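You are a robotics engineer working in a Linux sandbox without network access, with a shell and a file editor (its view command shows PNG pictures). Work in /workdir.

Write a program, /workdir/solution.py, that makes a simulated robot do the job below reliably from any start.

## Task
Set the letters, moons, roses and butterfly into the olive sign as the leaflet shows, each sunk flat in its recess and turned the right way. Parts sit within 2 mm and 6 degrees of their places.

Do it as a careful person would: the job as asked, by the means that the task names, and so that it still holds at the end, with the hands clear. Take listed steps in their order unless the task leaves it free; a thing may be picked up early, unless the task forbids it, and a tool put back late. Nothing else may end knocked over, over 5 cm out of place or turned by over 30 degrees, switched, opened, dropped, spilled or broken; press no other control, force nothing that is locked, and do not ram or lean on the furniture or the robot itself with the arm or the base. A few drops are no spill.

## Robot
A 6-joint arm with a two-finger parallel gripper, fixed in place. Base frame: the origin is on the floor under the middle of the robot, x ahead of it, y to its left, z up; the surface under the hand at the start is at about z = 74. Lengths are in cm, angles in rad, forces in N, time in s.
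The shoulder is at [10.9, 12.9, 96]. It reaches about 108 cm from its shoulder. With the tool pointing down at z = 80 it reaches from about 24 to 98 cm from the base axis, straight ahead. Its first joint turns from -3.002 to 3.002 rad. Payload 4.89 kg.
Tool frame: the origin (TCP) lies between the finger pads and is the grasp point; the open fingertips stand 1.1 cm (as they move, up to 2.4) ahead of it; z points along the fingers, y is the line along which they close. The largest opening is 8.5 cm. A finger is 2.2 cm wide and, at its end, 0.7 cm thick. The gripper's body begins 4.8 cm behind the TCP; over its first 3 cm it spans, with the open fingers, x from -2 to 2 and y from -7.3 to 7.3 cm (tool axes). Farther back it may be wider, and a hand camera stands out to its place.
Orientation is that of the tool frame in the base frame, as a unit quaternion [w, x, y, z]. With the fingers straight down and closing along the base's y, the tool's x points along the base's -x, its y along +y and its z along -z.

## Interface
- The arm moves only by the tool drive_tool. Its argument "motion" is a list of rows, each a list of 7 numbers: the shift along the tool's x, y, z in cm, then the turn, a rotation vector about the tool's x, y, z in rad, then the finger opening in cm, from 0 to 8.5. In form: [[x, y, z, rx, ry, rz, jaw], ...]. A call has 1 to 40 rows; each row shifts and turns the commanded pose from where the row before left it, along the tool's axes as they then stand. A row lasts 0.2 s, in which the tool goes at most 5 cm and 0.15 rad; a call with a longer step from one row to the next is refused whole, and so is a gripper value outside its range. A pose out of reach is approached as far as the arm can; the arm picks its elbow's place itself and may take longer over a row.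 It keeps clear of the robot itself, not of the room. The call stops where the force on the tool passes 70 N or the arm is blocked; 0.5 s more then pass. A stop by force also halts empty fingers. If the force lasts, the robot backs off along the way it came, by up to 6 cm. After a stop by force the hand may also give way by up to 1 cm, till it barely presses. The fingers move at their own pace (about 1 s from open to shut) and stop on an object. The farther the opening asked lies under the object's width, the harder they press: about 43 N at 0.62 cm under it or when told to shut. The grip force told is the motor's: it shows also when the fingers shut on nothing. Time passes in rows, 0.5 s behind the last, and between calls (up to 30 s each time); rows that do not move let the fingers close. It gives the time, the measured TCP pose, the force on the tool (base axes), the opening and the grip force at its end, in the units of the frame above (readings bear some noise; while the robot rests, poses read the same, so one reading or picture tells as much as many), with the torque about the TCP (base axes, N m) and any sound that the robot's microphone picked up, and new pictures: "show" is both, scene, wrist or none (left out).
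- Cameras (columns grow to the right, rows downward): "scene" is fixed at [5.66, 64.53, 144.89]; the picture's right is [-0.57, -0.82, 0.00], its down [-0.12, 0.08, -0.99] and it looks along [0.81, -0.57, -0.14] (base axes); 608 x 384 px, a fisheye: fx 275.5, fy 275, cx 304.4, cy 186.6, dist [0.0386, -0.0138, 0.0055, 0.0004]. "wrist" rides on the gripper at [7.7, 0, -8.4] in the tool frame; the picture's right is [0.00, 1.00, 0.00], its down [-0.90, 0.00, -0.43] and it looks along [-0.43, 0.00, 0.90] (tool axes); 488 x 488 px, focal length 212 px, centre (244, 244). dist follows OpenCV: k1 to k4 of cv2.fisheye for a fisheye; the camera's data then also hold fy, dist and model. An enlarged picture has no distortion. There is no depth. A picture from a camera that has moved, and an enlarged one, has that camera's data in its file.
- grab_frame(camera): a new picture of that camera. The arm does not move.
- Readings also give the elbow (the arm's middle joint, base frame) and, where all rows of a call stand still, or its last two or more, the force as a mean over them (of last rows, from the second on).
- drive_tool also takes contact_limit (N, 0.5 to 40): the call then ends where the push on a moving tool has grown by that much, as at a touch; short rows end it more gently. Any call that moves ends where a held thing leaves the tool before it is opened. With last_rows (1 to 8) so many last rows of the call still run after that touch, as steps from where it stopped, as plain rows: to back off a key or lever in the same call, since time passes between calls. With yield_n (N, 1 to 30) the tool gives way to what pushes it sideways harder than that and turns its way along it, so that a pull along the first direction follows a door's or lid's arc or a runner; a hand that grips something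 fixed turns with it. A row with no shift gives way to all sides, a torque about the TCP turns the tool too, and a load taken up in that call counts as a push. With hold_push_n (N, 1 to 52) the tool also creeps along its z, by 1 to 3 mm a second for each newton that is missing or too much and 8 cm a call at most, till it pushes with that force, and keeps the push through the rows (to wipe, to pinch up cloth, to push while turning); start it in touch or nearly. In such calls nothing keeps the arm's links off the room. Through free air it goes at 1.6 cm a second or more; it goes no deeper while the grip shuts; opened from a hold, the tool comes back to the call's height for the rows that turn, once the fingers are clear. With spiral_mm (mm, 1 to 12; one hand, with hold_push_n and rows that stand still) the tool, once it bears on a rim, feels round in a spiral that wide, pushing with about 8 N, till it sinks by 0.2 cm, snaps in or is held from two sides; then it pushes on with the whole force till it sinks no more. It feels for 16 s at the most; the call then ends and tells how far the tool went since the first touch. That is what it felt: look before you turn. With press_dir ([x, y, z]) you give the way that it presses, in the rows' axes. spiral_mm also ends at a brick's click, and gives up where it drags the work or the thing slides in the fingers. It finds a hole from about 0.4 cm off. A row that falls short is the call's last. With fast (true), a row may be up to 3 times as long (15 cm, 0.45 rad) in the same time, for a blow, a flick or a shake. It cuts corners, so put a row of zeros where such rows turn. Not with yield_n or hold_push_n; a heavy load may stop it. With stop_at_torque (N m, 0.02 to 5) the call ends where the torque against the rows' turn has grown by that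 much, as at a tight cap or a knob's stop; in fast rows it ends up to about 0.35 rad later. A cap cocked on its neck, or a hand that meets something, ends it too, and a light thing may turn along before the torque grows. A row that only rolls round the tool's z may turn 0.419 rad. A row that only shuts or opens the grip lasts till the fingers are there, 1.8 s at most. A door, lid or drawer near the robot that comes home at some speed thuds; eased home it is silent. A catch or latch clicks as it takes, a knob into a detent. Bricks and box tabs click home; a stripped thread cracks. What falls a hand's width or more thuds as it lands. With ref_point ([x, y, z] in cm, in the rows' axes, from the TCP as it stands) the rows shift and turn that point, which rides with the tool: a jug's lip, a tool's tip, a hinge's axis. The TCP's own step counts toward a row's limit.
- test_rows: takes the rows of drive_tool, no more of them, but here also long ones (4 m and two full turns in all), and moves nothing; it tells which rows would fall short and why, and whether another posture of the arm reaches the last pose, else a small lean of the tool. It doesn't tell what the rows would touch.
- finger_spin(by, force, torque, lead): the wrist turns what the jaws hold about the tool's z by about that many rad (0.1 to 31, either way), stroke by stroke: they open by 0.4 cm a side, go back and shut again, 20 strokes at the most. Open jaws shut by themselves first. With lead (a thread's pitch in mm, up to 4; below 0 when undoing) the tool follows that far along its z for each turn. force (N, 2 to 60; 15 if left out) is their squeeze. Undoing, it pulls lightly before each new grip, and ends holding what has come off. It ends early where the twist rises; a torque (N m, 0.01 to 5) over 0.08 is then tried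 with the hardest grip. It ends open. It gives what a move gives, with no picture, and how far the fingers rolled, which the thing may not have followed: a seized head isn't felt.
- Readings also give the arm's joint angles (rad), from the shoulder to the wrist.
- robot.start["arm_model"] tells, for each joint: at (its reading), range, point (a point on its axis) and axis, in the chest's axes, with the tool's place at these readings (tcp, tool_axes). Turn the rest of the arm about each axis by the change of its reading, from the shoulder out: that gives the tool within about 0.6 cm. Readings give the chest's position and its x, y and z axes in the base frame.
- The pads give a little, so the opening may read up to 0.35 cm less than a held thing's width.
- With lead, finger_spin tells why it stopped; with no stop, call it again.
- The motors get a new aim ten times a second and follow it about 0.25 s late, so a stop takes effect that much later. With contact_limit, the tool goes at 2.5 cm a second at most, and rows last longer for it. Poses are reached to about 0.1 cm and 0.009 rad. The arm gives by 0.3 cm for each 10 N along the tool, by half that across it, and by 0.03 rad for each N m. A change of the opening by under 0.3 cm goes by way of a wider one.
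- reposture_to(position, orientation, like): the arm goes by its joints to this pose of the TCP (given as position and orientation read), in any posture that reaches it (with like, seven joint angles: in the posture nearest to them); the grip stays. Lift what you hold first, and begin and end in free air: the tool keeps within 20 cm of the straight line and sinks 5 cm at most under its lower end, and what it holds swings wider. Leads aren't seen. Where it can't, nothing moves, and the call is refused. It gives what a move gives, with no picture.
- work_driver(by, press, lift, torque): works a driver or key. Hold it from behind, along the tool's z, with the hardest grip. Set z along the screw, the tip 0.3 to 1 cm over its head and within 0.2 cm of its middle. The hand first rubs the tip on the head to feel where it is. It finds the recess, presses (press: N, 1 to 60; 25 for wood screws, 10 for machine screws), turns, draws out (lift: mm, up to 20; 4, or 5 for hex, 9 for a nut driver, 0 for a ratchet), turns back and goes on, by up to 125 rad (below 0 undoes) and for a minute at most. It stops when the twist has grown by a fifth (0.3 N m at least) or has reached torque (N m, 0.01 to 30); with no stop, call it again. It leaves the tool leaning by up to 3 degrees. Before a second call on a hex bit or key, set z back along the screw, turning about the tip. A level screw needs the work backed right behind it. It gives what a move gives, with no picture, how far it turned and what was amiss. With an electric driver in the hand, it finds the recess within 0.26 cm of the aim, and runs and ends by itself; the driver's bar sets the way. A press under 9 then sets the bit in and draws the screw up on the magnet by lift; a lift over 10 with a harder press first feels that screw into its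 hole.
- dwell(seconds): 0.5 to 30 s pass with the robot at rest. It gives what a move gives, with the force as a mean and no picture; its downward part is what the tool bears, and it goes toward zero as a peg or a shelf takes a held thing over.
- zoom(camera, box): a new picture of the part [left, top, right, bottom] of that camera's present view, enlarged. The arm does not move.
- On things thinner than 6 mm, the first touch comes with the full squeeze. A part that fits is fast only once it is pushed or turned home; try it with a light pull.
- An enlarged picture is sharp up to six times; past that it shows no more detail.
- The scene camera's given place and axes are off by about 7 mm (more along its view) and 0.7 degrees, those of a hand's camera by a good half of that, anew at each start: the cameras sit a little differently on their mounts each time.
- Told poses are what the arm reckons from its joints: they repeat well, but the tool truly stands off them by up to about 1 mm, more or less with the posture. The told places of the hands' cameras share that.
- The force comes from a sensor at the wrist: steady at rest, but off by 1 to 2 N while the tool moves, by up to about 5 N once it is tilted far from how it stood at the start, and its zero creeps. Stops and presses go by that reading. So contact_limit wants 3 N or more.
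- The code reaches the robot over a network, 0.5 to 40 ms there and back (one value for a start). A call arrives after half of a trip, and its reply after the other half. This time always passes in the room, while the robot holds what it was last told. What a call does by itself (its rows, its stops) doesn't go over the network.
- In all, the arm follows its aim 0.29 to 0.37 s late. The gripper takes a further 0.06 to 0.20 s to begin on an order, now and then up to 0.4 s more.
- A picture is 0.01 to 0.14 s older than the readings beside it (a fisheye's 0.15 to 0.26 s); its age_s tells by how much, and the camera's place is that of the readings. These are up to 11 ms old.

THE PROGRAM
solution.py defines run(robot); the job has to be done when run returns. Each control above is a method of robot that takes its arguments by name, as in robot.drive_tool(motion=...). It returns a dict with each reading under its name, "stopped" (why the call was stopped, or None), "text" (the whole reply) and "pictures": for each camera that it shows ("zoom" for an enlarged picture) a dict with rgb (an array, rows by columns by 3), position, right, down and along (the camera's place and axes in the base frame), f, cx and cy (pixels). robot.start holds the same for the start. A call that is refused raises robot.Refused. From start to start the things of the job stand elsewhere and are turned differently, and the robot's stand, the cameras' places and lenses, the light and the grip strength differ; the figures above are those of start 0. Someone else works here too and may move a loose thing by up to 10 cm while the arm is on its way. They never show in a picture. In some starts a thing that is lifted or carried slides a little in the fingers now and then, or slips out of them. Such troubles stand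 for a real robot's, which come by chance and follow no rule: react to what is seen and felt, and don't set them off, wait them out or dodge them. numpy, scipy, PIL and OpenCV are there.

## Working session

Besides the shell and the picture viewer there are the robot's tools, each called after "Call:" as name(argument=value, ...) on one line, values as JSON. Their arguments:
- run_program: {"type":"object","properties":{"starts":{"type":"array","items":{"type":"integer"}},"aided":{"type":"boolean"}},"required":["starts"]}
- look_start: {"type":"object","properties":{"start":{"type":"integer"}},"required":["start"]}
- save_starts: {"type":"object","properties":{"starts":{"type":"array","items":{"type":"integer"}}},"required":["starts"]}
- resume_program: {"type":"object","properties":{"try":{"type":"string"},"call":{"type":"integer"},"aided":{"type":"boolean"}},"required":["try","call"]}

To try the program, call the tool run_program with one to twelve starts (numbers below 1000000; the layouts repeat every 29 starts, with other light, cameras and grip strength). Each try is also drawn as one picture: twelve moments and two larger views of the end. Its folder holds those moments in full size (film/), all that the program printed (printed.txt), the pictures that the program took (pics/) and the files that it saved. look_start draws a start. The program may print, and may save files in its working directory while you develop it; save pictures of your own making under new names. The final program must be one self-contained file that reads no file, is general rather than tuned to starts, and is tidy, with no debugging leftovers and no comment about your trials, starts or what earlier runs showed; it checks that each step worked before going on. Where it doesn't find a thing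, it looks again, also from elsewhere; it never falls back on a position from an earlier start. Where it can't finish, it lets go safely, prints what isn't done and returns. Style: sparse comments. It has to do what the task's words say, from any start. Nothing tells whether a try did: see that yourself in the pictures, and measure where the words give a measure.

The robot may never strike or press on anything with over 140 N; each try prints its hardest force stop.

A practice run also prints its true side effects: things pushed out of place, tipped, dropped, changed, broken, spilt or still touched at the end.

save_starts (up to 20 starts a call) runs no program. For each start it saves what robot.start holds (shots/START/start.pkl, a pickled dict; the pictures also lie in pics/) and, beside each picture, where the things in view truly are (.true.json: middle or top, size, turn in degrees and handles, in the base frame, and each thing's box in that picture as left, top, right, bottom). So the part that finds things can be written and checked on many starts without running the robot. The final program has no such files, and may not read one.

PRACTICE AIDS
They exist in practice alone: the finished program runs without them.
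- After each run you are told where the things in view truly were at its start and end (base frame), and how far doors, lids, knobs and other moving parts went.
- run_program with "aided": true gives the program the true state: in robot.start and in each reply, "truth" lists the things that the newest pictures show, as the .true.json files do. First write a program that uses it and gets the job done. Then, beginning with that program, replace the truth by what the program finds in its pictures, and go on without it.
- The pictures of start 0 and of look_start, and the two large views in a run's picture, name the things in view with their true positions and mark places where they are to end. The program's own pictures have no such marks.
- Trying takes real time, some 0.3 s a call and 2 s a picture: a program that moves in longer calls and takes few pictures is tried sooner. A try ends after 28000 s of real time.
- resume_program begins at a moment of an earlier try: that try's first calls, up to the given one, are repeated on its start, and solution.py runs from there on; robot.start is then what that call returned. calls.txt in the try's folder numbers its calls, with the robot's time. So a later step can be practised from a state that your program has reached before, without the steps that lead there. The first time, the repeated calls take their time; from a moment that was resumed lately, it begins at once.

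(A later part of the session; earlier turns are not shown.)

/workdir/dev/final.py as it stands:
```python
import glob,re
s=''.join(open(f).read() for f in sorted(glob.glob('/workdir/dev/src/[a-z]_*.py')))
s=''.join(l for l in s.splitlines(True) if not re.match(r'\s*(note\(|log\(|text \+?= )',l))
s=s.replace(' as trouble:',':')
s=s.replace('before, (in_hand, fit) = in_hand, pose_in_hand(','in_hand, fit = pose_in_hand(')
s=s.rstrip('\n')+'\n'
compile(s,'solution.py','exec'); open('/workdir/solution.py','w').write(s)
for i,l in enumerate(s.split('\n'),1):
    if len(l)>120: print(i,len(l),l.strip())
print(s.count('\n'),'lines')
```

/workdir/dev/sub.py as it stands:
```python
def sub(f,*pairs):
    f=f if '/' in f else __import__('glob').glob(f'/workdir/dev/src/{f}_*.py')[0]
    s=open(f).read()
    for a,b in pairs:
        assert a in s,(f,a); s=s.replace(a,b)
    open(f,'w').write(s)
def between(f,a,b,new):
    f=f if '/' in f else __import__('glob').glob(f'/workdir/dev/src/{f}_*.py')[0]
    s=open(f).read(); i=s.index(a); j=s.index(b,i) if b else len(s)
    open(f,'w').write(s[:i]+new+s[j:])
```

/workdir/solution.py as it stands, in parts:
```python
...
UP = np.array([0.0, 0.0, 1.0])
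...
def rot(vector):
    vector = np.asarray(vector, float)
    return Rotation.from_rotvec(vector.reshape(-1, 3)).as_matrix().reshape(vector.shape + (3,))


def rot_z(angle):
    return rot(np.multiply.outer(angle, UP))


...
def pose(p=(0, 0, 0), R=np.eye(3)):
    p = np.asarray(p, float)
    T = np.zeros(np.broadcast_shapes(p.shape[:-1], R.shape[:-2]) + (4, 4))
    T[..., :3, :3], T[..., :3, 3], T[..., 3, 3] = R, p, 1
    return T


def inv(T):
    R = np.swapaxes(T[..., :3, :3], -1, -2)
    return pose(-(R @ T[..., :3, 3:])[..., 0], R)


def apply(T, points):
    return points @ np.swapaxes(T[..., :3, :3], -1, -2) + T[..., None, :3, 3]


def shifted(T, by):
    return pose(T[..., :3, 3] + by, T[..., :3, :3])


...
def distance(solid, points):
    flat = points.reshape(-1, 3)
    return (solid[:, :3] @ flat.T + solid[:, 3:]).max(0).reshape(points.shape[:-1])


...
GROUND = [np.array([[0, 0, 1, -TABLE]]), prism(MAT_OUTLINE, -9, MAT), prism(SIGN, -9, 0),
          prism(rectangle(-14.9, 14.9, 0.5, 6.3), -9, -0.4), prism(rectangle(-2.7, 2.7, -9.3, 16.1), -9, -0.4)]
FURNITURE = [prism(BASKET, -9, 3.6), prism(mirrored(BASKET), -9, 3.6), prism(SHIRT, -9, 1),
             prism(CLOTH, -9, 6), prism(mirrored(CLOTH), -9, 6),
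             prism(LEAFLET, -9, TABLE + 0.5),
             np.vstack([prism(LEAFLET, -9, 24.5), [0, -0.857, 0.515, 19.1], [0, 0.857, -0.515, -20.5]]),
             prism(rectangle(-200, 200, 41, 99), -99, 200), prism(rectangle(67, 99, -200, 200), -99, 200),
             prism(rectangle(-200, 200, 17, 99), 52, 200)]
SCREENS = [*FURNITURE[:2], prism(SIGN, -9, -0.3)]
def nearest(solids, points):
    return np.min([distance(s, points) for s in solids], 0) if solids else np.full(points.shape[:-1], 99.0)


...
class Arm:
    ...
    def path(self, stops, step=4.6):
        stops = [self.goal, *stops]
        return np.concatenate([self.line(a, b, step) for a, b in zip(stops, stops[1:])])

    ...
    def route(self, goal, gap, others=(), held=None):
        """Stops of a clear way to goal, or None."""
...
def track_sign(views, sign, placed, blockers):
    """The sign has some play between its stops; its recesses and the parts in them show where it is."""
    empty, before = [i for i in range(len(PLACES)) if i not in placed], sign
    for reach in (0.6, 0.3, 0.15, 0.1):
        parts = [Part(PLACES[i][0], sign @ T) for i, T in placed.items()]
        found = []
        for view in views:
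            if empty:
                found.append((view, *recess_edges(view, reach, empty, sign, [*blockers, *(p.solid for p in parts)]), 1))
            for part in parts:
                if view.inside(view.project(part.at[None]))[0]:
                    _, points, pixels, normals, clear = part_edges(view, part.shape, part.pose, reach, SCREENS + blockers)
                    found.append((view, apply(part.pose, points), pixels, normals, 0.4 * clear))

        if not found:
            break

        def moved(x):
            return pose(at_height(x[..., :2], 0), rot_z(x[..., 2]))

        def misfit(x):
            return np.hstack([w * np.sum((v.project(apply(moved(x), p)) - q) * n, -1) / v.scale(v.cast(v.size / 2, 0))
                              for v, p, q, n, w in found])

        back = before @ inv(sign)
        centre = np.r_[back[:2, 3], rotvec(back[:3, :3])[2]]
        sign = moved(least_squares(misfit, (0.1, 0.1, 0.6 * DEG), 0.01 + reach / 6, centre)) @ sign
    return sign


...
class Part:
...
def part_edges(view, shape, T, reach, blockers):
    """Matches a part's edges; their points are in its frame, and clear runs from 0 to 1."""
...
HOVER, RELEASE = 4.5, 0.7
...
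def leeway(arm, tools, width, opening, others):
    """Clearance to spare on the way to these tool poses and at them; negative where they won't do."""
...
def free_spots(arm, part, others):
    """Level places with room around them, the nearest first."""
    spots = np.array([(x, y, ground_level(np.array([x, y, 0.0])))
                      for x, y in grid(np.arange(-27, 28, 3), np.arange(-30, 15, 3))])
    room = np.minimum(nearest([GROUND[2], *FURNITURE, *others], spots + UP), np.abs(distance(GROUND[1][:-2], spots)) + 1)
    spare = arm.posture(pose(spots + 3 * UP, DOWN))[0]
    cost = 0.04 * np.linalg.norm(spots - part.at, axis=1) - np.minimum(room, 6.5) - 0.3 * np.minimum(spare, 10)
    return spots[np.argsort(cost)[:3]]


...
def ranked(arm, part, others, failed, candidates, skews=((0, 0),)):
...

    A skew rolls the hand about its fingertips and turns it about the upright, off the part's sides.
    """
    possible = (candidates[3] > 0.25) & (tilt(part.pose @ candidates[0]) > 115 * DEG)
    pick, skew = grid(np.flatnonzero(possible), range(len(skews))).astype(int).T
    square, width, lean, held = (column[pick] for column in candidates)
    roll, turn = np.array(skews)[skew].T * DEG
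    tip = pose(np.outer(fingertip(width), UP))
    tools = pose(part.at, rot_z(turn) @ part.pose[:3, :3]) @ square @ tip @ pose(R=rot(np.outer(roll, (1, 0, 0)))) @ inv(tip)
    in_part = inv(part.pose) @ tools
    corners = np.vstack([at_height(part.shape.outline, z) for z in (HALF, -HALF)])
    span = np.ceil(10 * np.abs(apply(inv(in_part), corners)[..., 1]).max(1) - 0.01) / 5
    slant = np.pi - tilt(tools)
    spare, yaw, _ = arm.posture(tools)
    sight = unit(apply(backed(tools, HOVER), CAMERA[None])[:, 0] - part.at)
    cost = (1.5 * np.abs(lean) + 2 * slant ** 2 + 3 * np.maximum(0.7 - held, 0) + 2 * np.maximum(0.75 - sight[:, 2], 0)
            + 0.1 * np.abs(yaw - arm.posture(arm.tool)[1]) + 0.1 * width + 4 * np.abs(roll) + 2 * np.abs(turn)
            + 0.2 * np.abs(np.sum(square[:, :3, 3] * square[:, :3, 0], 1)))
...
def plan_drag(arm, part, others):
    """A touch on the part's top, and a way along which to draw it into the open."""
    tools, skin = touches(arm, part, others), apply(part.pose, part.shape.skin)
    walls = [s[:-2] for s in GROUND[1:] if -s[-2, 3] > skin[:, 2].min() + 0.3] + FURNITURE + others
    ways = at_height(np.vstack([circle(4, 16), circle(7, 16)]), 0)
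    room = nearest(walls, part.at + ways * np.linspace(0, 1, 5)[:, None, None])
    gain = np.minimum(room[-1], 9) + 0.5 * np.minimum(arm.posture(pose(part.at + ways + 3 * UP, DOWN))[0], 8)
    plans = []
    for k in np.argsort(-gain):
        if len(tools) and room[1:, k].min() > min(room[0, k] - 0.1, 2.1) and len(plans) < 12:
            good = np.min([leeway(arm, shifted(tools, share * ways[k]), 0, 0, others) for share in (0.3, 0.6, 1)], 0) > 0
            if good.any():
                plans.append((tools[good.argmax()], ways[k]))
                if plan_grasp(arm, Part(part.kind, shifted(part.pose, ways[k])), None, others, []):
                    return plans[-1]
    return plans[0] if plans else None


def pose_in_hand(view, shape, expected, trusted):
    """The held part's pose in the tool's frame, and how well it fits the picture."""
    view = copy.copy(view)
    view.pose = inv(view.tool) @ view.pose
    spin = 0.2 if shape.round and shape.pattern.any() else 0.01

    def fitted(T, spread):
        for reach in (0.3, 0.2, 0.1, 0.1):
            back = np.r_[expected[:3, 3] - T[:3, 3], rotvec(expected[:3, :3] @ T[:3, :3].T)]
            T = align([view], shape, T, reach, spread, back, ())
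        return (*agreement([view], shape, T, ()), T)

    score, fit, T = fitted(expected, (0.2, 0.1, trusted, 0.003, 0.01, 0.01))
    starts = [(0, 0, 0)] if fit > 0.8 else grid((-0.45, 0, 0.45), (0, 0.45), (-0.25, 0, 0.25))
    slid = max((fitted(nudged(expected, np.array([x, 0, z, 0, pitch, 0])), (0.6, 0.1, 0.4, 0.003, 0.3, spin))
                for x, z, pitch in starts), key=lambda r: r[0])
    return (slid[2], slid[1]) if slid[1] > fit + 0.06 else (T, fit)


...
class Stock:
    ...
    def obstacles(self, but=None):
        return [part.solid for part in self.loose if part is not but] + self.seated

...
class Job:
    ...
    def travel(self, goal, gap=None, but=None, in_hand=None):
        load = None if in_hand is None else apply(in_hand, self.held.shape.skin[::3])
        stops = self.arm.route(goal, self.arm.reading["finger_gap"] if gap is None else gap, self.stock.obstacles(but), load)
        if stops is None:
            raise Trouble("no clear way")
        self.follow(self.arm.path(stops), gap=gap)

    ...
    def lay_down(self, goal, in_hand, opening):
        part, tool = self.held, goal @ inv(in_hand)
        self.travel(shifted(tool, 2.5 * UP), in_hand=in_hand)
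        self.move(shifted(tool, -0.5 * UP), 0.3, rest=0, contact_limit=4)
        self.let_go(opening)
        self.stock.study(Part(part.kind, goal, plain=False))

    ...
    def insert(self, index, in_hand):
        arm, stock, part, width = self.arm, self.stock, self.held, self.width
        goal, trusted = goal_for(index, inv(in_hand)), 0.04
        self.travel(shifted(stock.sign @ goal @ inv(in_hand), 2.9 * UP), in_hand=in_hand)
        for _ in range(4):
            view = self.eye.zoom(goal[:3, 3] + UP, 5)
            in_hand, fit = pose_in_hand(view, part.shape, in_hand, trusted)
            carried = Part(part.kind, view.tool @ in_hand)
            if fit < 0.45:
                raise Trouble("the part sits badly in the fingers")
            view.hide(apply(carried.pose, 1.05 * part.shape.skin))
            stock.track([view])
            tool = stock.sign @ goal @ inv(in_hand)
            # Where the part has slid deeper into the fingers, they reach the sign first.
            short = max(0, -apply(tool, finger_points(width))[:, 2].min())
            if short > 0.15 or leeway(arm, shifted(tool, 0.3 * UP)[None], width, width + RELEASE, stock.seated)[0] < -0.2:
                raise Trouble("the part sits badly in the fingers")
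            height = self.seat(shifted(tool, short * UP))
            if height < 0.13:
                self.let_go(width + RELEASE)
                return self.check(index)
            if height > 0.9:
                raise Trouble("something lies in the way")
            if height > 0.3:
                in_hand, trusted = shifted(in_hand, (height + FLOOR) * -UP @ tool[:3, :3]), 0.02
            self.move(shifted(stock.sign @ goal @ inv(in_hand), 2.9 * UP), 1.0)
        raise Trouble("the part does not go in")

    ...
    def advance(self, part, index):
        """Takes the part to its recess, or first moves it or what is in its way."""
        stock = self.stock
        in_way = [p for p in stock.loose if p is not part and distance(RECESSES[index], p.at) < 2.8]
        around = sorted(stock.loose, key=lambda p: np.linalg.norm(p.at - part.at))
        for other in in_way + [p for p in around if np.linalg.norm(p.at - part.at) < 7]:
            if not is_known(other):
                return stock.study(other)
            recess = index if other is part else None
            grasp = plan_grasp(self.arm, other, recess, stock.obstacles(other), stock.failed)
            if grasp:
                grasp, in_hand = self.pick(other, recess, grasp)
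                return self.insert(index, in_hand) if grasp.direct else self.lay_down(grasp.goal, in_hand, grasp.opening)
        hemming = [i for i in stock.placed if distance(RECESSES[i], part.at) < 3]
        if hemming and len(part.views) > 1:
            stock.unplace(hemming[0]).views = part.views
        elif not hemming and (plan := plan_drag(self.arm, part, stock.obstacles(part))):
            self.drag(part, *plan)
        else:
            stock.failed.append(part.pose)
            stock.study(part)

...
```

```bash
cd /workdir/dev; python - <<'E'
import sys; sys.path.insert(0,'/workdir/dev')
from sub import *
sub('f',('''                    _, points, pixels, normals, clear = part_edges(view, part.shape, part.pose, reach, SCREENS + blockers)
                    found.append((view, apply(part.pose, points), pixels, normals, 0.4 * clear))

        if not found:''','''                    edges = part_edges(view, part.shape, part.pose, reach, SCREENS + blockers)
                    found.append((view, apply(part.pose, edges.points), edges.pixels, edges.normals, 0.4 * edges.clear))
        if not found:'''))
sub('h',('''    room = np.minimum(nearest([GROUND[2], *FURNITURE, *others], spots + UP), np.abs(distance(GROUND[1][:-2], spots)) + 1)
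''','''    from_mat_edge = np.abs(distance(GROUND[1][:-2], spots))
    room = np.minimum(nearest([GROUND[2], *FURNITURE, *others], spots + UP), from_mat_edge + 1)
'''),('''    tools = pose(part.at, rot_z(turn) @ part.pose[:3, :3]) @ square @ tip @ pose(R=rot(np.outer(roll, (1, 0, 0)))) @ inv(tip)
''','''    rolled = square @ tip @ pose(R=rot(np.outer(roll, (1, 0, 0)))) @ inv(tip)
    tools = pose(part.at, rot_z(turn) @ part.pose[:3, :3]) @ rolled
'''),('''            good = np.min([leeway(arm, shifted(tools, share * ways[k]), 0, 0, others) for share in (0.3, 0.6, 1)], 0) > 0
''','''            good = np.all([leeway(arm, shifted(tools, s * ways[k]), 0, 0, others) > 0 for s in (0.3, 0.6, 1)], 0)
'''))
sub('m',('''        stops = self.arm.route(goal, self.arm.reading["finger_gap"] if gap is None else gap, self.stock.obstacles(but), load)
''','''        opening = self.arm.reading["finger_gap"] if gap is None else gap
        stops = self.arm.route(goal, opening, self.stock.obstacles(but), load)
'''),('''            if short > 0.15 or leeway(arm, shifted(tool, 0.3 * UP)[None], width, width + RELEASE, stock.seated)[0] < -0.2:
''','''            room = leeway(arm, shifted(tool, 0.3 * UP)[None], width, width + RELEASE, stock.seated)[0]
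            if short > 0.15 or room < -0.2:
'''),('''                return self.insert(index, in_hand) if grasp.direct else self.lay_down(grasp.goal, in_hand, grasp.opening)
''','''                if grasp.direct:
                    return self.insert(index, in_hand)
                return self.lay_down(grasp.goal, in_hand, grasp.opening)
'''))
E
python final.py; python - <<'E'
import ast,re,collections,builtins
s=open('/workdir/solution.py').read(); t=ast.parse(s)
words=collections.Counter(re.findall(r'\w+',s))
for n in ast.walk(t):
    if isinstance(n,(ast.FunctionDef,ast.ClassDef)) and words[n.name]<2: print('unused def',n.name)
    if isinstance(n,ast.Attribute) and isinstance(n.ctx,ast.Store) and len(re.findall(r'\.'+n.attr+r'\b',s))<2: print('unused attr',n.attr)
    if isinstance(n,ast.FunctionDef):
        st={x.id for x in ast.walk(n) if isinstance(x,ast.Name) and isinstance(x.ctx,ast.Store)}|{a.arg for a in n.args.args}; ld={x.id for x in ast.walk(n) if isinstance(x,ast.Name) and isinstance(x.ctx,ast.Load)}
        if st-ld-{'_','self'}: print('unused in',n.name,st-ld)
stored={x.id for x in ast.walk(t) if isinstance(x,ast.Name) and isinstance(x.ctx,ast.Store)}|{x.arg for x in ast.walk(t) if isinstance(x,ast.arg)}|{x.name for x in ast.walk(t) if isinstance(x,(ast.FunctionDef,ast.ClassDef,ast.ExceptHandler))}|{(a.asname or a.name) for x in ast.walk(t) if isinstance(x,(ast.Import,ast.ImportFrom)) for a in x.names}
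print('undefined',{x.id for x in ast.walk(t) if isinstance(x,ast.Name)}-stored-set(dir(builtins)))
print('unused globals',[x.id for n in t.body if isinstance(n,ast.Assign) for x in ast.walk(n) if isinstance(x,ast.Name) and isinstance(x.ctx,ast.Store) and words[x.id]<2])
E
grep -n "#\|open(\|print(\|truth" ../solution.py | grep -v -- "------"; sed -n '/^class Job/,$p' ../solution.py | sed -n '60,125p'
```

```text
1773 lines
unused in pose_in_hand {'score'}
unused in inspect {'step', '_'}
undefined set()
unused globals []
606:    # The floor is bounded by its own border, by the wall's top or by the chamfer's top.
689:# Per family: the body's tint (middle and half-widths), and the way the mark's tint differs from it.
753:    # Where the picture is burnt out, a tile is known by being paler than what surrounds it.
853:        # A part in a recess ends, to the eye, at the recess's rim.
1026:# in_part: the tool's pose in the part's frame; goal: where the part is taken; direct: goal is its recess.
1035:        # The fingertips stay above the sign's face when the part is in its recess.
1145:    # A square grasp lays the part face up, or from its face onto its edge; a skew one only carries it.
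1663:            # Where the part has slid deeper into the fingers, they reach the sign first.
1769:        print(f"Stopped: {error}")
1773:    print(f"Not set in: {left}" if left else "All parts are set in.")
        self.held, self.width = part, grasp.width
        in_hand = pose((inv(arm.tool) @ part.pose)[:3, 3] * (1, 0, 1), grasp.in_part[:3, :3].T)
        rise = shifted(tool, 2.5 * UP)
        if min(arm.room(rise, grasp.width, stock.obstacles())[1:]) < 0.2 or arm.posture(rise)[0] < 0.3:
            rise = backed(tool, 3.5)
        self.move(rise, 1.0, rest=0)
        stock.failed.pop()
        return grasp, in_hand

    def lay_down(self, goal, in_hand, opening):
        part, tool = self.held, goal @ inv(in_hand)
        self.travel(shifted(tool, 2.5 * UP), in_hand=in_hand)
        self.move(shifted(tool, -0.5 * UP), 0.3, rest=0, contact_limit=4)
        self.let_go(opening)
        self.stock.study(Part(part.kind, goal, plain=False))

    def drag(self, part, tool, way):
        arm, stock = self.arm, self.stock
        self.travel(backed(tool, HOVER), 0, part)
        stock.forget(part)
        self.move(shifted(tool, 0.8 * UP), 0.5, rest=0, contact_limit=4)
        if self.move(shifted(tool, -0.5 * UP), 0.15, rest=0, contact_limit=4):
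            self.move(shifted(arm.goal, -0.15 * UP), 0.2, rest=0)
            self.move(shifted(arm.goal, way), 0.4)
        self.move(backed(arm.goal, HOVER), 1.5, rest=0)
        stock.doubt(part.at + 0.7 * way)

    def insert(self, index, in_hand):
        arm, stock, part, width = self.arm, self.stock, self.held, self.width
        goal, trusted = goal_for(index, inv(in_hand)), 0.04
        self.travel(shifted(stock.sign @ goal @ inv(in_hand), 2.9 * UP), in_hand=in_hand)
        for _ in range(4):
            view = self.eye.zoom(goal[:3, 3] + UP, 5)
            in_hand, fit = pose_in_hand(view, part.shape, in_hand, trusted)
            carried = Part(part.kind, view.tool @ in_hand)
            if fit < 0.45:
                raise Trouble("the part sits badly in the fingers")
            view.hide(apply(carried.pose, 1.05 * part.shape.skin))
            stock.track([view])
            tool = stock.sign @ goal @ inv(in_hand)
            # Where the part has slid deeper into the fingers, they reach the sign first.
            short = max(0, -apply(tool, finger_points(width))[:, 2].min())
            room = leeway(arm, shifted(tool, 0.3 * UP)[None], width, width + RELEASE, stock.seated)[0]
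            if short > 0.15 or room < -0.2:
                raise Trouble("the part sits badly in the fingers")
            height = self.seat(shifted(tool, short * UP))
            if height < 0.13:
                self.let_go(width + RELEASE)
                return self.check(index)
            if height > 0.9:
                raise Trouble("something lies in the way")
            if height > 0.3:
                in_hand, trusted = shifted(in_hand, (height + FLOOR) * -UP @ tool[:3, :3]), 0.02
            self.move(shifted(stock.sign @ goal @ inv(in_hand), 2.9 * UP), 1.0)
        raise Trouble("the part does not go in")

    def seat(self, tool):
        """Lowers the held part into its recess; returns how far above the floor it stays."""
        arm = self.arm
        if self.move(shifted(tool, 0.75 * UP), 0.5, rest=3, contact_limit=6):
            return (arm.tool - tool)[2, 3]
        aim = shifted(tool, np.clip(tool - arm.tool, -0.1, 0.1)[:3, 3] * (0.7, 0.7, 0))
        self.move(shifted(aim, -0.6 * UP), 0.12, rest=0, contact_limit=6)
        if 0.05 < (arm.tool - tool)[2, 3] < 0.6:
            self.move(arm.goal, 1.0, hold_push_n=14, spiral_mm=5, press_dir=(-UP @ tool[:3, :3]).tolist())
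        return (arm.tool - tool)[2, 3]
```

```bash
cd /workdir/dev; python - <<'E'
import sys; sys.path.insert(0,'/workdir/dev')
from sub import *
sub('h',('    score, fit, T = fitted(expected,','    _, fit, T = fitted(expected,'))
sub('/workdir/dev/final.py',("s=s.replace(' as trouble:',':')","s=s.replace(' as trouble:',':').replace('        step = inv(self.sign @ place) @ T\\n','')"))
E
python final.py; cd ..; python -c "import solution"; grep -n -A16 "def inspect" solution.py; md5sum solution.py; cp solution.py dev/final_v1.py
python - <<'E'
import numpy as np
r=np.random.default_rng(5); l=r.permutation(29); n=[int(29*r.integers(100,30000)+k) for k in l]; print(n[:12],n[12:24],n[24:])
E
```

```text
1772 lines
1529:    def inspect(self, index, views):
1530-        """Counts the part in a recess as placed if the pictures bear that out, else looks into it."""
1531-        kind, place = PLACES[index]
1532-        shape, fits = SHAPES[kind], []
1533-        self.placed.pop(index, None)
1534-        for give, handicap in ((0.001, 0), (0.1, 0.08))[:len(views)]:
1535-            T = self.sign @ place
1536-            for reach in (0.3, 0.2, 0.1, 0.1):
1537-                T = align(views, shape, T, reach, (0.3, 0.3, 3 * give, give, give, 0.2))
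1538-            fits.append((agreement(views, shape, T)[1] - handicap, T))
1539-        fit, T = max(fits, key=lambda entry: entry[0])
1540-        read, facing, _ = read_face(views, shape.family, T)
1541-        same = read == kind and np.trace(inv(T) @ most_alike(kind, facing, T)) > 3.5
1542-        if not (fit > 0.55 and same and self.adopt(Part(kind, T))):
1543-            self.study(Part(kind, T, plain=False))
1544-
1545-    def verify(self):
6670410572fa2ebf7a21bd9dcd9b0837  solution.py
[786353, 238273, 316363, 765636, 164975, 58606, 327102, 591809, 108907, 757352, 298616, 200004] [475019, 779333, 769342, 759186, 268646, 18964, 677618, 616391, 671423, 3925, 35741, 439372] [293509, 381529, 810426, 179147, 460702]
```

Call:
run_program(starts=[786353,238273,316363,765636,164975,58606,327102,591809,108907,757352,298616,200004])

```text
start 786353: the program ran to its end; ended at 812 s after 352 calls; force stops 0; side effects: none; picture: runs/022_start786353/film.png
truly, at the start (base frame, cm): letter f tile middle [64.1, 47.5, 74.6], turned -114.0 degrees; letter a tile middle [53.9, 48.5, 75.3], turned 78.0 degrees; letter e tile middle [4.1, 69.3, 75.7], turned -140.0 degrees; letter r tile middle [4.8, 62.5, 75.7], turned -61.0 degrees; letter i tile middle [6.1, 84.8, 74.6], turned -108.0 degrees; letter e tile middle [67.0, 82.7, 75.3], turned -132.0 degrees; letter t tile middle [64.9, 53.4, 75.7], turned -14.0 degrees; letter o tile middle [53.7, 75.4, 75.7], turned -8.0 degrees; letter n tile middle [12.0, 60.6, 75.7], turned 129.0 degrees; letter i tile middle [3.0, 77.8, 75.5], turned 145.0 degrees; letter c tile middle [5.8, 48.9, 75.5], turned -69.0 degrees; letter s tile middle [18.2, 48.4, 75.3], turned -155.0 degrees; crescent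 moon middle [13.1, 75.7, 75.7], turned -101.0 degrees; half moon middle [15.5, 53.9, 75.7], turned 142.0 degrees; full moon middle [58.8, 67.9, 75.7], turned -116.0 degrees; half moon middle [18.3, 61.7, 75.7], turned -1.0 degrees
truly, at the end (base frame, cm): letter f tile middle [26.8, 67.7, 76.7], turned 1.0 degrees; letter a tile middle [30.7, 67.7, 76.7], turned 1.0 degrees; letter e tile middle [46.3, 68.0, 76.7], turned 1.0 degrees; letter r tile middle [38.5, 67.9, 76.7], turned 1.0 degrees; letter i tile middle [38.7, 57.8, 76.7], turned -179.0 degrees; letter e tile middle [34.6, 67.8, 76.7], turned 1.0 degrees; letter t tile middle [27.0, 57.7, 76.7], turned 1.0 degrees; letter o tile middle [30.8, 57.8, 76.7], turned 1.0 degrees; letter n tile middle [34.7, 57.8, 76.7], turned -179.0 degrees; letter i tile middle [42.4, 67.9, 76.7], turned -179.0 degrees; letter c tile middle [42.5, 58.0, 76.7], turned 1.0 degrees; letter s tile middle [46.4, 58.0, 76.7], turned 0.0 degrees; crescent moon middle [46.3, 63.0, 76.7], turned -177.0 degrees; half moon middle [31.9, 62.8, 76.7], turned 1.0 degrees; full moon middle [36.6, 62.8, 76.7], turned -41.0 degrees; half moon middle [41.5, 62.9, 76.7], turned -178.0 degrees
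All parts are set in.

start 238273: the program ran to its end; ended at 822 s after 385 calls; force stops 0; side effects: none; picture: runs/022_start238273/film.png
truly, at the start (base frame, cm): letter f tile middle [102.9, -25.9, 74.6], turned -1.0 degrees; letter a tile middle [59.8, -28.8, 75.7], turned -141.0 degrees; letter e tile middle [90.5, 15.3, 75.7], turned 45.0 degrees; letter r tile middle [59.8, 28.9, 75.7], turned 159.0 degrees; letter i tile middle [79.5, 27.2, 75.7], turned -154.0 degrees; letter e tile middle [68.2, -22.2, 75.7], turned -58.0 degrees; letter t tile middle [77.6, -13.2, 75.7], turned -31.0 degrees; letter o tile middle [49.9, -14.1, 74.6], turned -116.0 degrees; letter n tile middle [99.7, 27.7, 74.6], turned -80.0 degrees; letter i tile middle [57.4, 17.6, 74.6], turned 8.0 degrees; letter c tile middle [66.7, 22.8, 75.7], turned -84.0 degrees; letter s tile middle [92.3, 42.2, 74.6], turned -98.0 degrees; crescent moon middle [78.6, 33.5, 75.7], turned 93.0 degrees; half moon middle [51.4, 23.7, 74.6], turned 59.0 degrees; full moon middle [79.9, -18.9, 75.7], turned -126.0 degrees; half moon middle [71.7, 21.7, 75.7], turned -91.0 degrees
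truly, at the end (base frame, cm): letter f tile middle [77.6, 13.1, 76.7], turned -90.0 degrees; letter a tile middle [77.6, 9.3, 76.7], turned -90.0 degrees; letter e tile middle [77.7, -6.3, 76.7], turned -90.0 degrees; letter r tile middle [77.6, 1.5, 76.7], turned -90.0 degrees; letter i tile middle [77.6, -2.5, 76.7], turned -90.0 degrees; letter e tile middle [77.6, 5.4, 76.7], turned -90.0 degrees; letter t tile middle [67.6, 13.1, 76.7], turned -90.0 degrees; letter o tile middle [67.6, 9.2, 76.7], turned 90.0 degrees; letter n tile middle [67.6, 5.3, 76.7], turned 90.0 degrees; letter i tile middle [67.6, 1.4, 76.7], turned 90.0 degrees; letter c tile middle [67.6, -2.4, 76.7], turned -90.0 degrees; letter s tile middle [67.6, -6.4, 76.7], turned -90.0 degrees; crescent moon middle [72.6, 13.0, 76.7], turned -91.0 degrees; half moon middle [72.6, -1.4, 76.7], turned 91.0 degrees; full moon middle [72.6, 3.3, 76.7], turned 56.0 degrees; half moon middle [72.6, 8.2, 76.7], turned -89.0 degrees
All parts are set in.

start 316363: the program ran to its end; ended at 857 s after 399 calls; force stops 0; side effects: none; picture: runs/022_start316363/film.png
truly, at the start (base frame, cm): letter f tile middle [68.9, 35.2, 75.7], turned -5.0 degrees; letter a tile middle [66.5, 29.3, 75.3], turned -148.0 degrees; letter e tile middle [42.2, 40.5, 74.6], turned 116.0 degrees; letter r tile middle [19.5, 60.3, 74.6], turned -103.0 degrees; letter i tile middle [23.9, 74.8, 75.7], turned -1.0 degrees; letter e tile middle [67.0, 51.7, 75.7], turned -35.0 degrees; letter t tile middle [71.6, 63.8, 75.7], turned 140.0 degrees; letter o tile middle [77.9, 43.6, 75.7], turned 21.0 degrees; letter n tile middle [32.8, 59.5, 75.7], turned -165.0 degrees; letter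 i tile middle [39.4, 75.9, 75.7], turned 84.0 degrees; letter c tile middle [37.8, 54.9, 75.7], turned 37.0 degrees; letter s tile middle [37.0, 86.3, 75.7], turned -24.0 degrees; crescent moon middle [34.9, 80.7, 75.7], turned 134.0 degrees; half moon middle [30.3, 44.1, 74.6], turned -93.0 degrees; full moon middle [70.2, 48.2, 75.7], turned -38.0 degrees; half moon middle [32.2, 70.7, 75.7], turned -176.0 degrees
truly, at the end (base frame, cm): letter f tile middle [45.5, 71.4, 76.7], turned -45.0 degrees; letter a tile middle [48.3, 68.7, 76.7], turned -45.0 degrees; letter e tile middle [59.4, 57.7, 76.7], turned -45.0 degrees; letter r tile middle [53.9, 63.2, 76.7], turned -45.0 degrees; letter i tile middle [56.6, 60.5, 76.7], turned 135.0 degrees; letter e tile middle [51.1, 66.0, 76.7], turned -45.0 degrees; letter t tile middle [38.5, 64.4, 76.7], turned -45.0 degrees; letter o tile middle [41.3, 61.6, 76.7], turned 135.0 degrees; letter n tile middle [44.1, 58.8, 76.7], turned 135.0 degrees; letter i tile middle [46.8, 56.1, 76.7], turned 135.0 degrees; letter c tile middle [49.6, 53.3, 76.7], turned -45.0 degrees; letter s tile middle [52.4, 50.7, 76.7], turned -45.0 degrees; crescent moon middle [42.1, 67.8, 76.7], turned -44.0 degrees; half moon middle [52.3, 57.6, 76.7], turned 136.0 degrees; full moon middle [48.9, 61.0, 76.7], turned -101.0 degrees; half moon middle [45.5, 64.4, 76.7], turned -44.0 degrees
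All parts are set in.

start 765636: the program ran to its end; ended at 762 s after 338 calls; force stops 0; side effects: none; picture: runs/022_start765636/film.png
truly, at the start (base frame, cm): letter f tile middle [50.1, 34.4, 75.7], turned 133.0 degrees; letter a tile middle [35.1, 37.0, 74.6], turned -144.0 degrees; letter i tile middle [13.0, 64.2, 75.7], turned 129.0 degrees; letter e tile middle [51.3, 69.7, 75.7], turned -12.0 degrees; letter t tile middle [64.1, 41.2, 75.7], turned 57.0 degrees; letter n tile middle [22.1, 55.2, 75.7], turned 158.0 degrees; letter i tile middle [7.2, 71.5, 75.7], turned 66.0 degrees; half moon middle [19.8, 64.6, 75.7], turned -53.0 degrees; full moon middle [68.7, 43.1, 75.7], turned 137.0 degrees; crescent moon middle [53.2, 38.6, 75.7], turned 44.0 degrees; rose boss middle [37.3, 21.4, 74.6], turned 130.0 degrees; rose boss middle [31.7, 31.7, 74.6], turned -85.0 degrees; olive sign middle [40.6, 59.6, 75.8], turned -45.0 degrees; sign project board middle [40.3, 59.4, 74.8], turned -45.0 degrees
truly, at the end (base frame, cm): letter f tile middle [35.0, 67.7, 76.7], turned -45.0 degrees; letter a tile middle [37.7, 64.9, 76.7], turned -45.0 degrees; letter e tile middle [48.8, 54.0, 76.7], turned -45.0 degrees; letter r tile middle [43.3, 59.5, 76.7], turned -45.0 degrees; letter i tile middle [36.3, 52.4, 76.7], turned 135.0 degrees; letter e tile middle [40.5, 62.2, 76.7], turned -45.0 degrees; letter t tile middle [27.9, 60.6, 76.7], turned -45.0 degrees; letter o tile middle [30.7, 57.8, 76.7], turned 135.0 degrees; letter n tile middle [33.5, 55.1, 76.7], turned 135.0 degrees; letter i tile middle [46.1, 56.7, 76.7], turned 135.0 degrees; letter c tile middle [39.0, 49.6, 76.7], turned -44.0 degrees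; letter s tile middle [41.8, 46.8, 76.7], turned -45.0 degrees; crescent moon middle [45.2, 50.5, 76.7], turned 135.0 degrees; half moon middle [41.8, 53.9, 76.7], turned 137.0 degrees; full moon middle [38.4, 57.3, 76.7], turned 120.0 degrees; half moon middle [35.0, 60.6, 76.7], turned -43.0 degrees
All parts are set in.

start 164975: the program ran to its end; ended at 688 s after 322 calls; force stops 0; side effects: none; picture: runs/022_start164975/film.png
truly, at the start (base frame, cm): letter f tile middle [94.9, -36.4, 74.6], turned -177.0 degrees; letter a tile middle [60.4, -19.5, 75.7], turned 134.0 degrees; letter e tile middle [84.3, 17.0, 75.7], turned -148.0 degrees; letter r tile middle [65.9, 18.5, 75.7], turned -29.0 degrees; letter i tile middle [101.5, 21.8, 74.6], turned 122.0 degrees; letter e tile middle [90.0, -14.4, 75.7], turned 93.0 degrees; letter t tile middle [84.2, -34.0, 75.7], turned -23.0 degrees; letter o tile middle [55.3, -8.8, 74.6], turned -62.0 degrees; letter n tile middle [66.1, 13.7, 75.7], turned -82.0 degrees; letter i tile middle [90.1, 36.2, 74.6], turned -98.0 degrees; letter c tile middle [90.3, -1.9, 75.7], turned -163.0 degrees; letter s tile middle [77.4, 23.4, 75.7], turned 117.0 degrees; crescent moon middle [78.7, 17.6, 75.7], turned -94.0 degrees; half moon middle [60.6, 6.0, 75.7], turned -121.0 degrees; full moon middle [79.1, -27.4, 75.7], turned 55.0 degrees; half moon middle [76.3, 10.7, 75.7], turned 0.0 degrees
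truly, at the end (base frame, cm): letter f tile middle [77.7, 3.2, 76.7], turned -90.0 degrees; letter a tile middle [77.7, -0.7, 76.7], turned -90.0 degrees; letter e tile middle [77.7, -4.6, 76.7], turned -90.0 degrees; letter r tile middle [77.7, -8.5, 76.7], turned -90.0 degrees; letter i tile middle [77.7, -12.4, 76.7], turned -90.0 degrees; letter e tile middle [77.7, -16.3, 76.7], turned -90.0 degrees; letter t tile middle [67.7, 3.2, 76.7], turned -90.0 degrees; letter o tile middle [67.7, -0.7, 76.7], turned -90.0 degrees; letter n tile middle [67.7, -4.6, 76.7], turned 90.0 degrees; letter i tile middle [67.7, -8.4, 76.7], turned 90.0 degrees; letter c tile middle [67.7, -12.4, 76.7], turned -90.0 degrees; letter s tile middle [67.6, -16.3, 76.7], turned -91.0 degrees; crescent moon middle [72.7, 3.1, 76.7], turned -90.0 degrees; half moon middle [72.7, -1.7, 76.7], turned -88.0 degrees; full moon middle [72.7, -6.5, 76.7], turned 166.0 degrees; half moon middle [72.7, -11.3, 76.7], turned 90.0 degrees
All parts are set in.

start 58606: the program ran to its end; ended at 773 s after 353 calls; force stops 0; side effects: none; picture: runs/022_start58606/film.png
truly, at the start (base frame, cm): letter f tile middle [57.1, 50.2, 75.7], turned -42.0 degrees; letter a tile middle [23.5, 47.6, 75.7], turned 99.0 degrees; letter e tile middle [27.4, 77.7, 75.7], turned 7.0 degrees; letter r tile middle [11.9, 43.1, 74.6], turned -160.0 degrees; letter i tile middle [12.7, 76.5, 75.7], turned -133.0 degrees; letter e tile middle [49.9, 49.1, 75.7], turned -88.0 degrees; letter t tile middle [65.1, 49.1, 75.7], turned -156.0 degrees; letter o tile middle [35.0, 34.3, 75.5], turned 178.0 degrees; letter n tile middle [31.5, 81.5, 75.7], turned 87.0 degrees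; letter i tile middle [14.2, 85.6, 75.7], turned -51.0 degrees; letter c tile middle [-0.3, 70.9, 75.7], turned -146.0 degrees; letter s tile middle [26.7, 97.9, 74.6], turned 23.0 degrees; crescent moon middle [16.3, 78.8, 75.7], turned -44.0 degrees; half moon middle [7.0, 51.0, 74.6], turned 179.0 degrees; full moon middle [52.5, 44.6, 75.7], turned -38.0 degrees; half moon middle [9.6, 64.1, 75.7], turned 14.0 degrees
truly, at the end (base frame, cm): letter f tile middle [27.7, 67.7, 76.7], turned -43.0 degrees; letter a tile middle [30.5, 65.0, 76.7], turned -44.0 degrees; letter e tile middle [41.8, 54.3, 76.7], turned -43.0 degrees; letter r tile middle [36.1, 59.6, 76.7], turned -43.0 degrees; letter i tile middle [39.0, 57.0, 76.7], turned 137.0 degrees; letter e tile middle [33.3, 62.4, 76.7], turned -43.0 degrees; letter t tile middle [20.8, 60.4, 76.7], turned -43.0 degrees; letter o tile middle [23.6, 57.7, 76.7], turned -43.0 degrees; letter n tile middle [26.5, 55.0, 76.7], turned -43.0 degrees; letter i tile middle [29.3, 52.4, 76.7], turned -43.0 degrees; letter c tile middle [32.2, 49.7, 76.7], turned -43.0 degrees; letter s tile middle [34.9, 47.0, 76.7], turned -43.0 degrees; crescent moon middle [24.4, 64.0, 76.7], turned -43.0 degrees; half moon middle [34.8, 54.1, 76.7], turned 136.0 degrees; full moon middle [31.3, 57.3, 76.7], turned 118.0 degrees; half moon middle [27.8, 60.7, 76.7], turned -43.0 degrees
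All parts are set in.

start 327102: the program ran to its end; ended at 819 s after 377 calls; force stops 0; side effects: none; picture: runs/022_start327102/film.png
truly, at the start (base frame, cm): letter f tile middle [72.3, 49.7, 75.7], turned 135.0 degrees; letter a tile middle [66.4, 54.5, 75.7], turned -116.0 degrees; letter e tile middle [25.3, 81.9, 75.7], turned 22.0 degrees; letter r tile middle [34.3, 80.7, 75.7], turned 74.0 degrees; letter i tile middle [35.5, 71.4, 75.7], turned -134.0 degrees; letter e tile middle [31.0, 33.3, 74.6], turned -18.0 degrees; letter t tile middle [80.1, 52.0, 74.6], turned -35.0 degrees; letter o tile middle [51.1, 38.4, 75.7], turned 1.0 degrees; letter n tile middle [16.0, 69.3, 75.7], turned 180.0 degrees; letter i tile middle [36.4, 89.1, 74.6], turned -110.0 degrees; letter c tile middle [8.0, 46.7, 74.6], turned -35.0 degrees; letter s tile middle [8.6, 69.6, 75.3], turned 124.0 degrees; crescent moon middle [29.1, 75.2, 75.7], turned -49.0 degrees; half moon middle [22.4, 53.7, 75.4], turned -98.0 degrees; full moon middle [63.3, 42.9, 75.7], turned 112.0 degrees; half moon middle [26.4, 65.3, 75.7], turned -148.0 degrees
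truly, at the end (base frame, cm): letter f tile middle [38.5, 64.3, 76.7], turned -45.0 degrees; letter a tile middle [41.2, 61.5, 76.7], turned -45.0 degrees; letter e tile middle [43.9, 58.7, 76.7], turned -45.0 degrees; letter r tile middle [46.7, 56.0, 76.7], turned -45.0 degrees; letter i tile middle [49.4, 53.2, 76.7], turned 135.0 degrees; letter e tile middle [52.2, 50.5, 76.7], turned -45.0 degrees; letter t tile middle [31.3, 57.3, 76.7], turned -45.0 degrees; letter o tile middle [34.0, 54.5, 76.7], turned 135.0 degrees; letter n tile middle [36.8, 51.7, 76.7], turned 135.0 degrees; letter i tile middle [39.5, 49.0, 76.7], turned -45.0 degrees; letter c tile middle [42.3, 46.3, 76.7], turned -45.0 degrees; letter s tile middle [45.0, 43.4, 76.7], turned -45.0 degrees; crescent moon middle [48.5, 47.0, 76.7], turned 134.0 degrees; half moon middle [45.1, 50.5, 76.7], turned 137.0 degrees; full moon middle [41.7, 53.8, 76.7], turned 149.0 degrees; half moon middle [38.4, 57.3, 76.7], turned -45.0 degrees
All parts are set in.

start 591809: the program ran to its end; ended at 736 s after 342 calls; force stops 0; side effects: none; picture: runs/022_start591809/film.png
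truly, at the start (base frame, cm): letter f tile middle [52.8, -13.5, 74.6], turned -18.0 degrees; letter a tile middle [73.2, -11.7, 75.7], turned 98.0 degrees; letter e tile middle [55.6, 24.2, 75.7], turned 174.0 degrees; letter r tile middle [88.1, 59.5, 74.6], turned 11.0 degrees; letter i tile middle [47.7, 54.0, 74.6], turned -118.0 degrees; letter e tile middle [70.4, -2.9, 75.7], turned 95.0 degrees; letter t tile middle [46.7, 11.6, 74.6], turned -77.0 degrees; letter o tile middle [72.6, 1.6, 75.7], turned 159.0 degrees; letter n tile middle [44.7, 33.7, 74.6], turned -105.0 degrees; letter i tile middle [71.4, 35.5, 75.7], turned -16.0 degrees; letter c tile middle [39.5, 39.1, 74.6], turned 116.0 degrees; letter s tile middle [83.8, 48.9, 75.7], turned 27.0 degrees; crescent moon middle [78.2, 39.9, 75.7], turned 164.0 degrees; half moon middle [55.6, 29.6, 75.7], turned 114.0 degrees; full moon middle [80.9, -11.6, 75.7], turned -66.0 degrees; half moon middle [66.7, 36.7, 75.7], turned -91.0 degrees
truly, at the end (base frame, cm): letter f tile middle [72.4, 28.2, 76.7], turned -88.0 degrees; letter a tile middle [72.5, 24.3, 76.7], turned -88.0 degrees; letter e tile middle [73.0, 8.8, 76.7], turned -88.0 degrees; letter r tile middle [72.8, 16.6, 76.7], turned -88.0 degrees; letter i tile middle [72.9, 12.7, 76.7], turned -88.0 degrees; letter e tile middle [72.6, 20.4, 76.7], turned -88.0 degrees; letter t tile middle [62.4, 27.9, 76.7], turned -88.0 degrees; letter o tile middle [62.5, 24.0, 76.7], turned -88.0 degrees; letter n tile middle [62.7, 20.2, 76.7], turned 92.0 degrees; letter i tile middle [62.7, 16.2, 76.7], turned 92.0 degrees; letter c tile middle [62.8, 12.3, 76.7], turned -88.0 degrees; letter s tile middle [63.0, 8.4, 76.7], turned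 -88.0 degrees; crescent moon middle [68.0, 8.8, 76.7], turned 92.0 degrees; half moon middle [67.8, 13.6, 76.7], turned 92.0 degrees; full moon middle [67.7, 18.4, 76.7], turned 153.0 degrees; half moon middle [67.6, 23.2, 76.7], turned -88.0 degrees
All parts are set in.

start 108907: the program ran to its end; ended at 901 s after 407 calls; force stops 0; side effects: none; picture: runs/022_start108907/film.png
truly, at the start (base frame, cm): letter f tile middle [91.0, -2.6, 74.6], turned -142.0 degrees; letter a tile middle [63.6, -6.7, 75.7], turned 16.0 degrees; letter e tile middle [77.4, 52.9, 75.7], turned -155.0 degrees; letter r tile middle [49.6, 55.8, 74.6], turned -124.0 degrees; letter i tile middle [85.2, 34.1, 75.7], turned -81.0 degrees; letter e tile middle [85.4, 10.4, 75.7], turned -92.0 degrees; letter t tile middle [56.0, 3.5, 75.7], turned -101.0 degrees; letter o tile middle [79.2, -4.1, 75.7], turned 143.0 degrees; letter n tile middle [91.0, 53.7, 74.6], turned -93.0 degrees; letter i tile middle [83.3, 48.5, 75.7], turned -72.0 degrees; letter c tile middle [43.6, 44.5, 74.6], turned -96.0 degrees; letter s tile middle [66.3, 53.2, 75.7], turned 30.0 degrees; crescent moon middle [73.7, 47.6, 75.7], turned -94.0 degrees; half moon middle [47.5, 31.4, 74.6], turned -107.0 degrees; full moon middle [73.7, -0.6, 75.7], turned -83.0 degrees; half moon middle [56.7, 42.4, 75.7], turned -103.0 degrees
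truly, at the end (base frame, cm): letter f tile middle [72.6, 33.3, 76.7], turned -90.0 degrees; letter a tile middle [72.7, 29.4, 76.7], turned -90.0 degrees; letter e tile middle [72.7, 25.5, 76.7], turned -90.0 degrees; letter r tile middle [72.7, 21.6, 76.7], turned -90.0 degrees; letter i tile middle [62.7, 21.4, 76.7], turned 90.0 degrees; letter e tile middle [72.7, 13.8, 76.7], turned -90.0 degrees; letter t tile middle [62.6, 33.2, 76.7], turned -90.0 degrees; letter o tile middle [62.6, 29.3, 76.7], turned 91.0 degrees; letter n tile middle [62.7, 25.4, 76.7], turned -90.0 degrees; letter i tile middle [72.7, 17.7, 76.7], turned 90.0 degrees; letter c tile middle [62.7, 17.5, 76.7], turned -90.0 degrees; letter s tile middle [62.8, 13.6, 76.7], turned -90.0 degrees; crescent moon middle [67.6, 33.1, 76.7], turned -89.0 degrees; half moon middle [67.7, 18.7, 76.7], turned 92.0 degrees; full moon middle [67.7, 23.5, 76.7], turned -9.0 degrees; half moon middle [67.7, 28.3, 76.7], turned -87.0 degrees
All parts are set in.

start 757352: the program ran to its end; ended at 994 s after 432 calls; force stops 0; side effects: none; picture: runs/022_start757352/film.png
truly, at the start (base frame, cm): letter f tile middle [61.0, 21.8, 75.7], turned -166.0 degrees; letter a tile middle [48.8, 10.3, 74.6], turned 88.0 degrees; letter e tile middle [77.7, 46.6, 75.2], turned 127.0 degrees; letter t tile middle [63.4, 41.9, 75.7], turned 106.0 degrees; letter o tile middle [57.2, 38.1, 75.7], turned 62.0 degrees; letter c tile middle [28.2, 42.9, 74.6], turned 81.0 degrees; full moon middle [66.7, 37.5, 75.7], turned -38.0 degrees; crescent moon middle [30.8, 25.5, 74.6], turned 153.0 degrees; rose boss middle [45.2, 30.6, 75.2], turned -36.0 degrees; rose boss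 middle [35.1, 30.5, 74.6], turned 135.0 degrees; butterfly tile middle [58.6, 28.9, 75.7], turned 119.0 degrees; green t-shirt middle [80.6, 13.5, 77.5], its own corners (two of the hem, then the upper outer ends) [[77.5, 10.4, 74.5], [81.6, 12.3, 74.5], [89.6, 11.3, 74.5], [72.3, 20.2, 74.7]], the middle of its top edge [82.4, 18.8, 74.5], 20% lying open; shirt basket middle [80.6, 14.1, 76.5], turned -45.0 degrees
truly, at the end (base frame, cm): letter f tile middle [41.9, 60.7, 76.7], turned -45.0 degrees; letter a tile middle [44.7, 58.0, 76.7], turned -44.0 degrees; letter e tile middle [47.4, 55.3, 76.7], turned -45.0 degrees; letter r tile middle [50.2, 52.6, 76.7], turned -45.0 degrees; letter i tile middle [43.2, 45.4, 76.7], turned 136.0 degrees; letter e tile middle [55.8, 47.1, 76.7], turned -44.0 degrees; letter t tile middle [34.9, 53.6, 76.7], turned -45.0 degrees; letter o tile middle [37.6, 50.9, 76.7], turned 136.0 degrees; letter n tile middle [40.4, 48.1, 76.7], turned 135.0 degrees; letter i tile middle [53.0, 49.8, 76.7], turned -45.0 degrees; letter c tile middle [46.0, 42.6, 76.7], turned -45.0 degrees; letter s tile middle [48.7, 39.9, 76.7], turned -44.0 degrees; crescent moon middle [38.5, 57.0, 76.7], turned -44.0 degrees; half moon middle [41.9, 53.7, 76.7], turned -44.0 degrees; full moon middle [45.3, 50.3, 76.7], turned -67.0 degrees; half moon middle [48.8, 47.0, 76.7], turned 137.0 degrees
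All parts are set in.

start 298616: the program ran to its end; ended at 821 s after 392 calls; force stops 0; side effects: none; picture: runs/022_start298616/film.png
truly, at the start (base frame, cm): letter f tile middle [85.7, -46.5, 75.7], turned -89.0 degrees; letter a tile middle [61.9, -40.4, 75.7], turned 21.0 degrees; letter e tile middle [77.6, 14.7, 75.7], turned 160.0 degrees; letter r tile middle [62.2, 7.8, 75.7], turned 89.0 degrees; letter i tile middle [92.4, 23.6, 74.6], turned 138.0 degrees; letter e tile middle [66.7, -39.6, 75.7], turned -180.0 degrees; letter t tile middle [63.5, -48.7, 75.7], turned -82.0 degrees; letter o tile middle [51.6, -40.9, 74.6], turned 151.0 degrees; letter n tile middle [92.6, 15.6, 75.3], turned -100.0 degrees; letter i tile middle [87.1, 6.3, 75.7], turned -127.0 degrees; letter c tile middle [44.9, 3.7, 74.6], turned 47.0 degrees; letter s tile middle [82.2, 0.2, 75.7], turned 12.0 degrees; crescent moon middle [79.6, 6.1, 75.7], turned 48.0 degrees; half moon middle [53.0, -12.3, 74.6], turned -81.0 degrees; full moon middle [76.6, -45.4, 75.7], turned 116.0 degrees; half moon middle [67.1, 2.0, 75.7], turned -171.0 degrees
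truly, at the end (base frame, cm): letter f tile middle [77.7, -6.8, 76.7], turned -90.0 degrees; letter a tile middle [77.7, -10.6, 76.7], turned -90.0 degrees; letter e tile middle [77.6, -26.2, 76.7], turned -91.0 degrees; letter r tile middle [77.6, -18.4, 76.7], turned -91.0 degrees; letter i tile middle [67.6, -18.4, 76.7], turned 89.0 degrees; letter e tile middle [77.7, -14.6, 76.7], turned -90.0 degrees; letter t tile middle [67.8, -6.6, 76.7], turned -91.0 degrees; letter o tile middle [67.7, -10.5, 76.7], turned 90.0 degrees; letter n tile middle [67.6, -14.4, 76.7], turned 89.0 degrees; letter i tile middle [77.6, -22.3, 76.7], turned -90.0 degrees; letter c tile middle [67.6, -22.2, 76.7], turned -91.0 degrees; letter s tile middle [67.5, -26.2, 76.7], turned -90.0 degrees; crescent moon middle [72.5, -26.1, 76.7], turned 91.0 degrees; half moon middle [72.6, -21.2, 76.7], turned 91.0 degrees; full moon middle [72.6, -16.5, 76.7], turned 137.0 degrees; half moon middle [72.7, -11.7, 76.7], turned -90.0 degrees
All parts are set in.

start 200004: the program ran to its end; ended at 818 s after 382 calls; force stops 0; side effects: none; picture: runs/022_start200004/film.png
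truly, at the start (base frame, cm): letter f tile middle [51.0, -63.0, 74.6], turned 22.0 degrees; letter a tile middle [59.9, -63.8, 75.7], turned -157.0 degrees; letter e tile middle [61.3, -18.6, 75.7], turned -20.0 degrees; letter r tile middle [71.4, -8.0, 75.7], turned -93.0 degrees; letter i tile middle [62.2, -4.2, 75.7], turned 160.0 degrees; letter e tile middle [61.3, -38.8, 75.7], turned 174.0 degrees; letter t tile middle [76.2, -54.9, 75.7], turned -19.0 degrees; letter o tile middle [84.0, -63.9, 75.7], turned 18.0 degrees; letter n tile middle [94.2, -0.8, 74.6], turned -68.0 degrees; letter i tile middle [91.9, -7.5, 75.6], turned 53.0 degrees; letter c tile middle [43.1, -21.3, 74.6], turned 135.0 degrees; letter s tile middle [80.8, -5.0, 75.7], turned 41.0 degrees; crescent moon middle [81.0, -15.9, 75.7], turned -138.0 degrees; half moon middle [55.0, -28.3, 74.6], turned -18.0 degrees; full moon middle [85.3, -58.9, 75.7], turned 88.0 degrees; half moon middle [71.7, -18.3, 75.7], turned -91.0 degrees
truly, at the end (base frame, cm): letter f tile middle [77.6, -26.8, 76.7], turned -89.0 degrees; letter a tile middle [77.6, -30.7, 76.7], turned -89.0 degrees; letter e tile middle [77.8, -46.3, 76.7], turned -89.0 degrees; letter r tile middle [77.7, -38.4, 76.7], turned -89.0 degrees; letter i tile middle [77.8, -42.4, 76.7], turned 91.0 degrees; letter e tile middle [77.7, -34.6, 76.7], turned -89.0 degrees; letter t tile middle [67.5, -26.9, 76.7], turned -89.0 degrees; letter o tile middle [67.5, -30.8, 76.7], turned -89.0 degrees; letter n tile middle [67.6, -34.6, 76.7], turned 91.0 degrees; letter i tile middle [67.7, -38.6, 76.7], turned 90.0 degrees; letter c tile middle [67.8, -42.5, 76.7], turned -89.0 degrees; letter s tile middle [67.7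, -46.4, 76.7], turned -89.0 degrees; crescent moon middle [72.8, -46.2, 76.7], turned 90.0 degrees; half moon middle [72.7, -41.4, 76.7], turned 92.0 degrees; full moon middle [72.7, -36.6, 76.7], turned 149.0 degrees; half moon middle [72.6, -31.8, 76.7], turned -91.0 degrees
All parts are set in.
```

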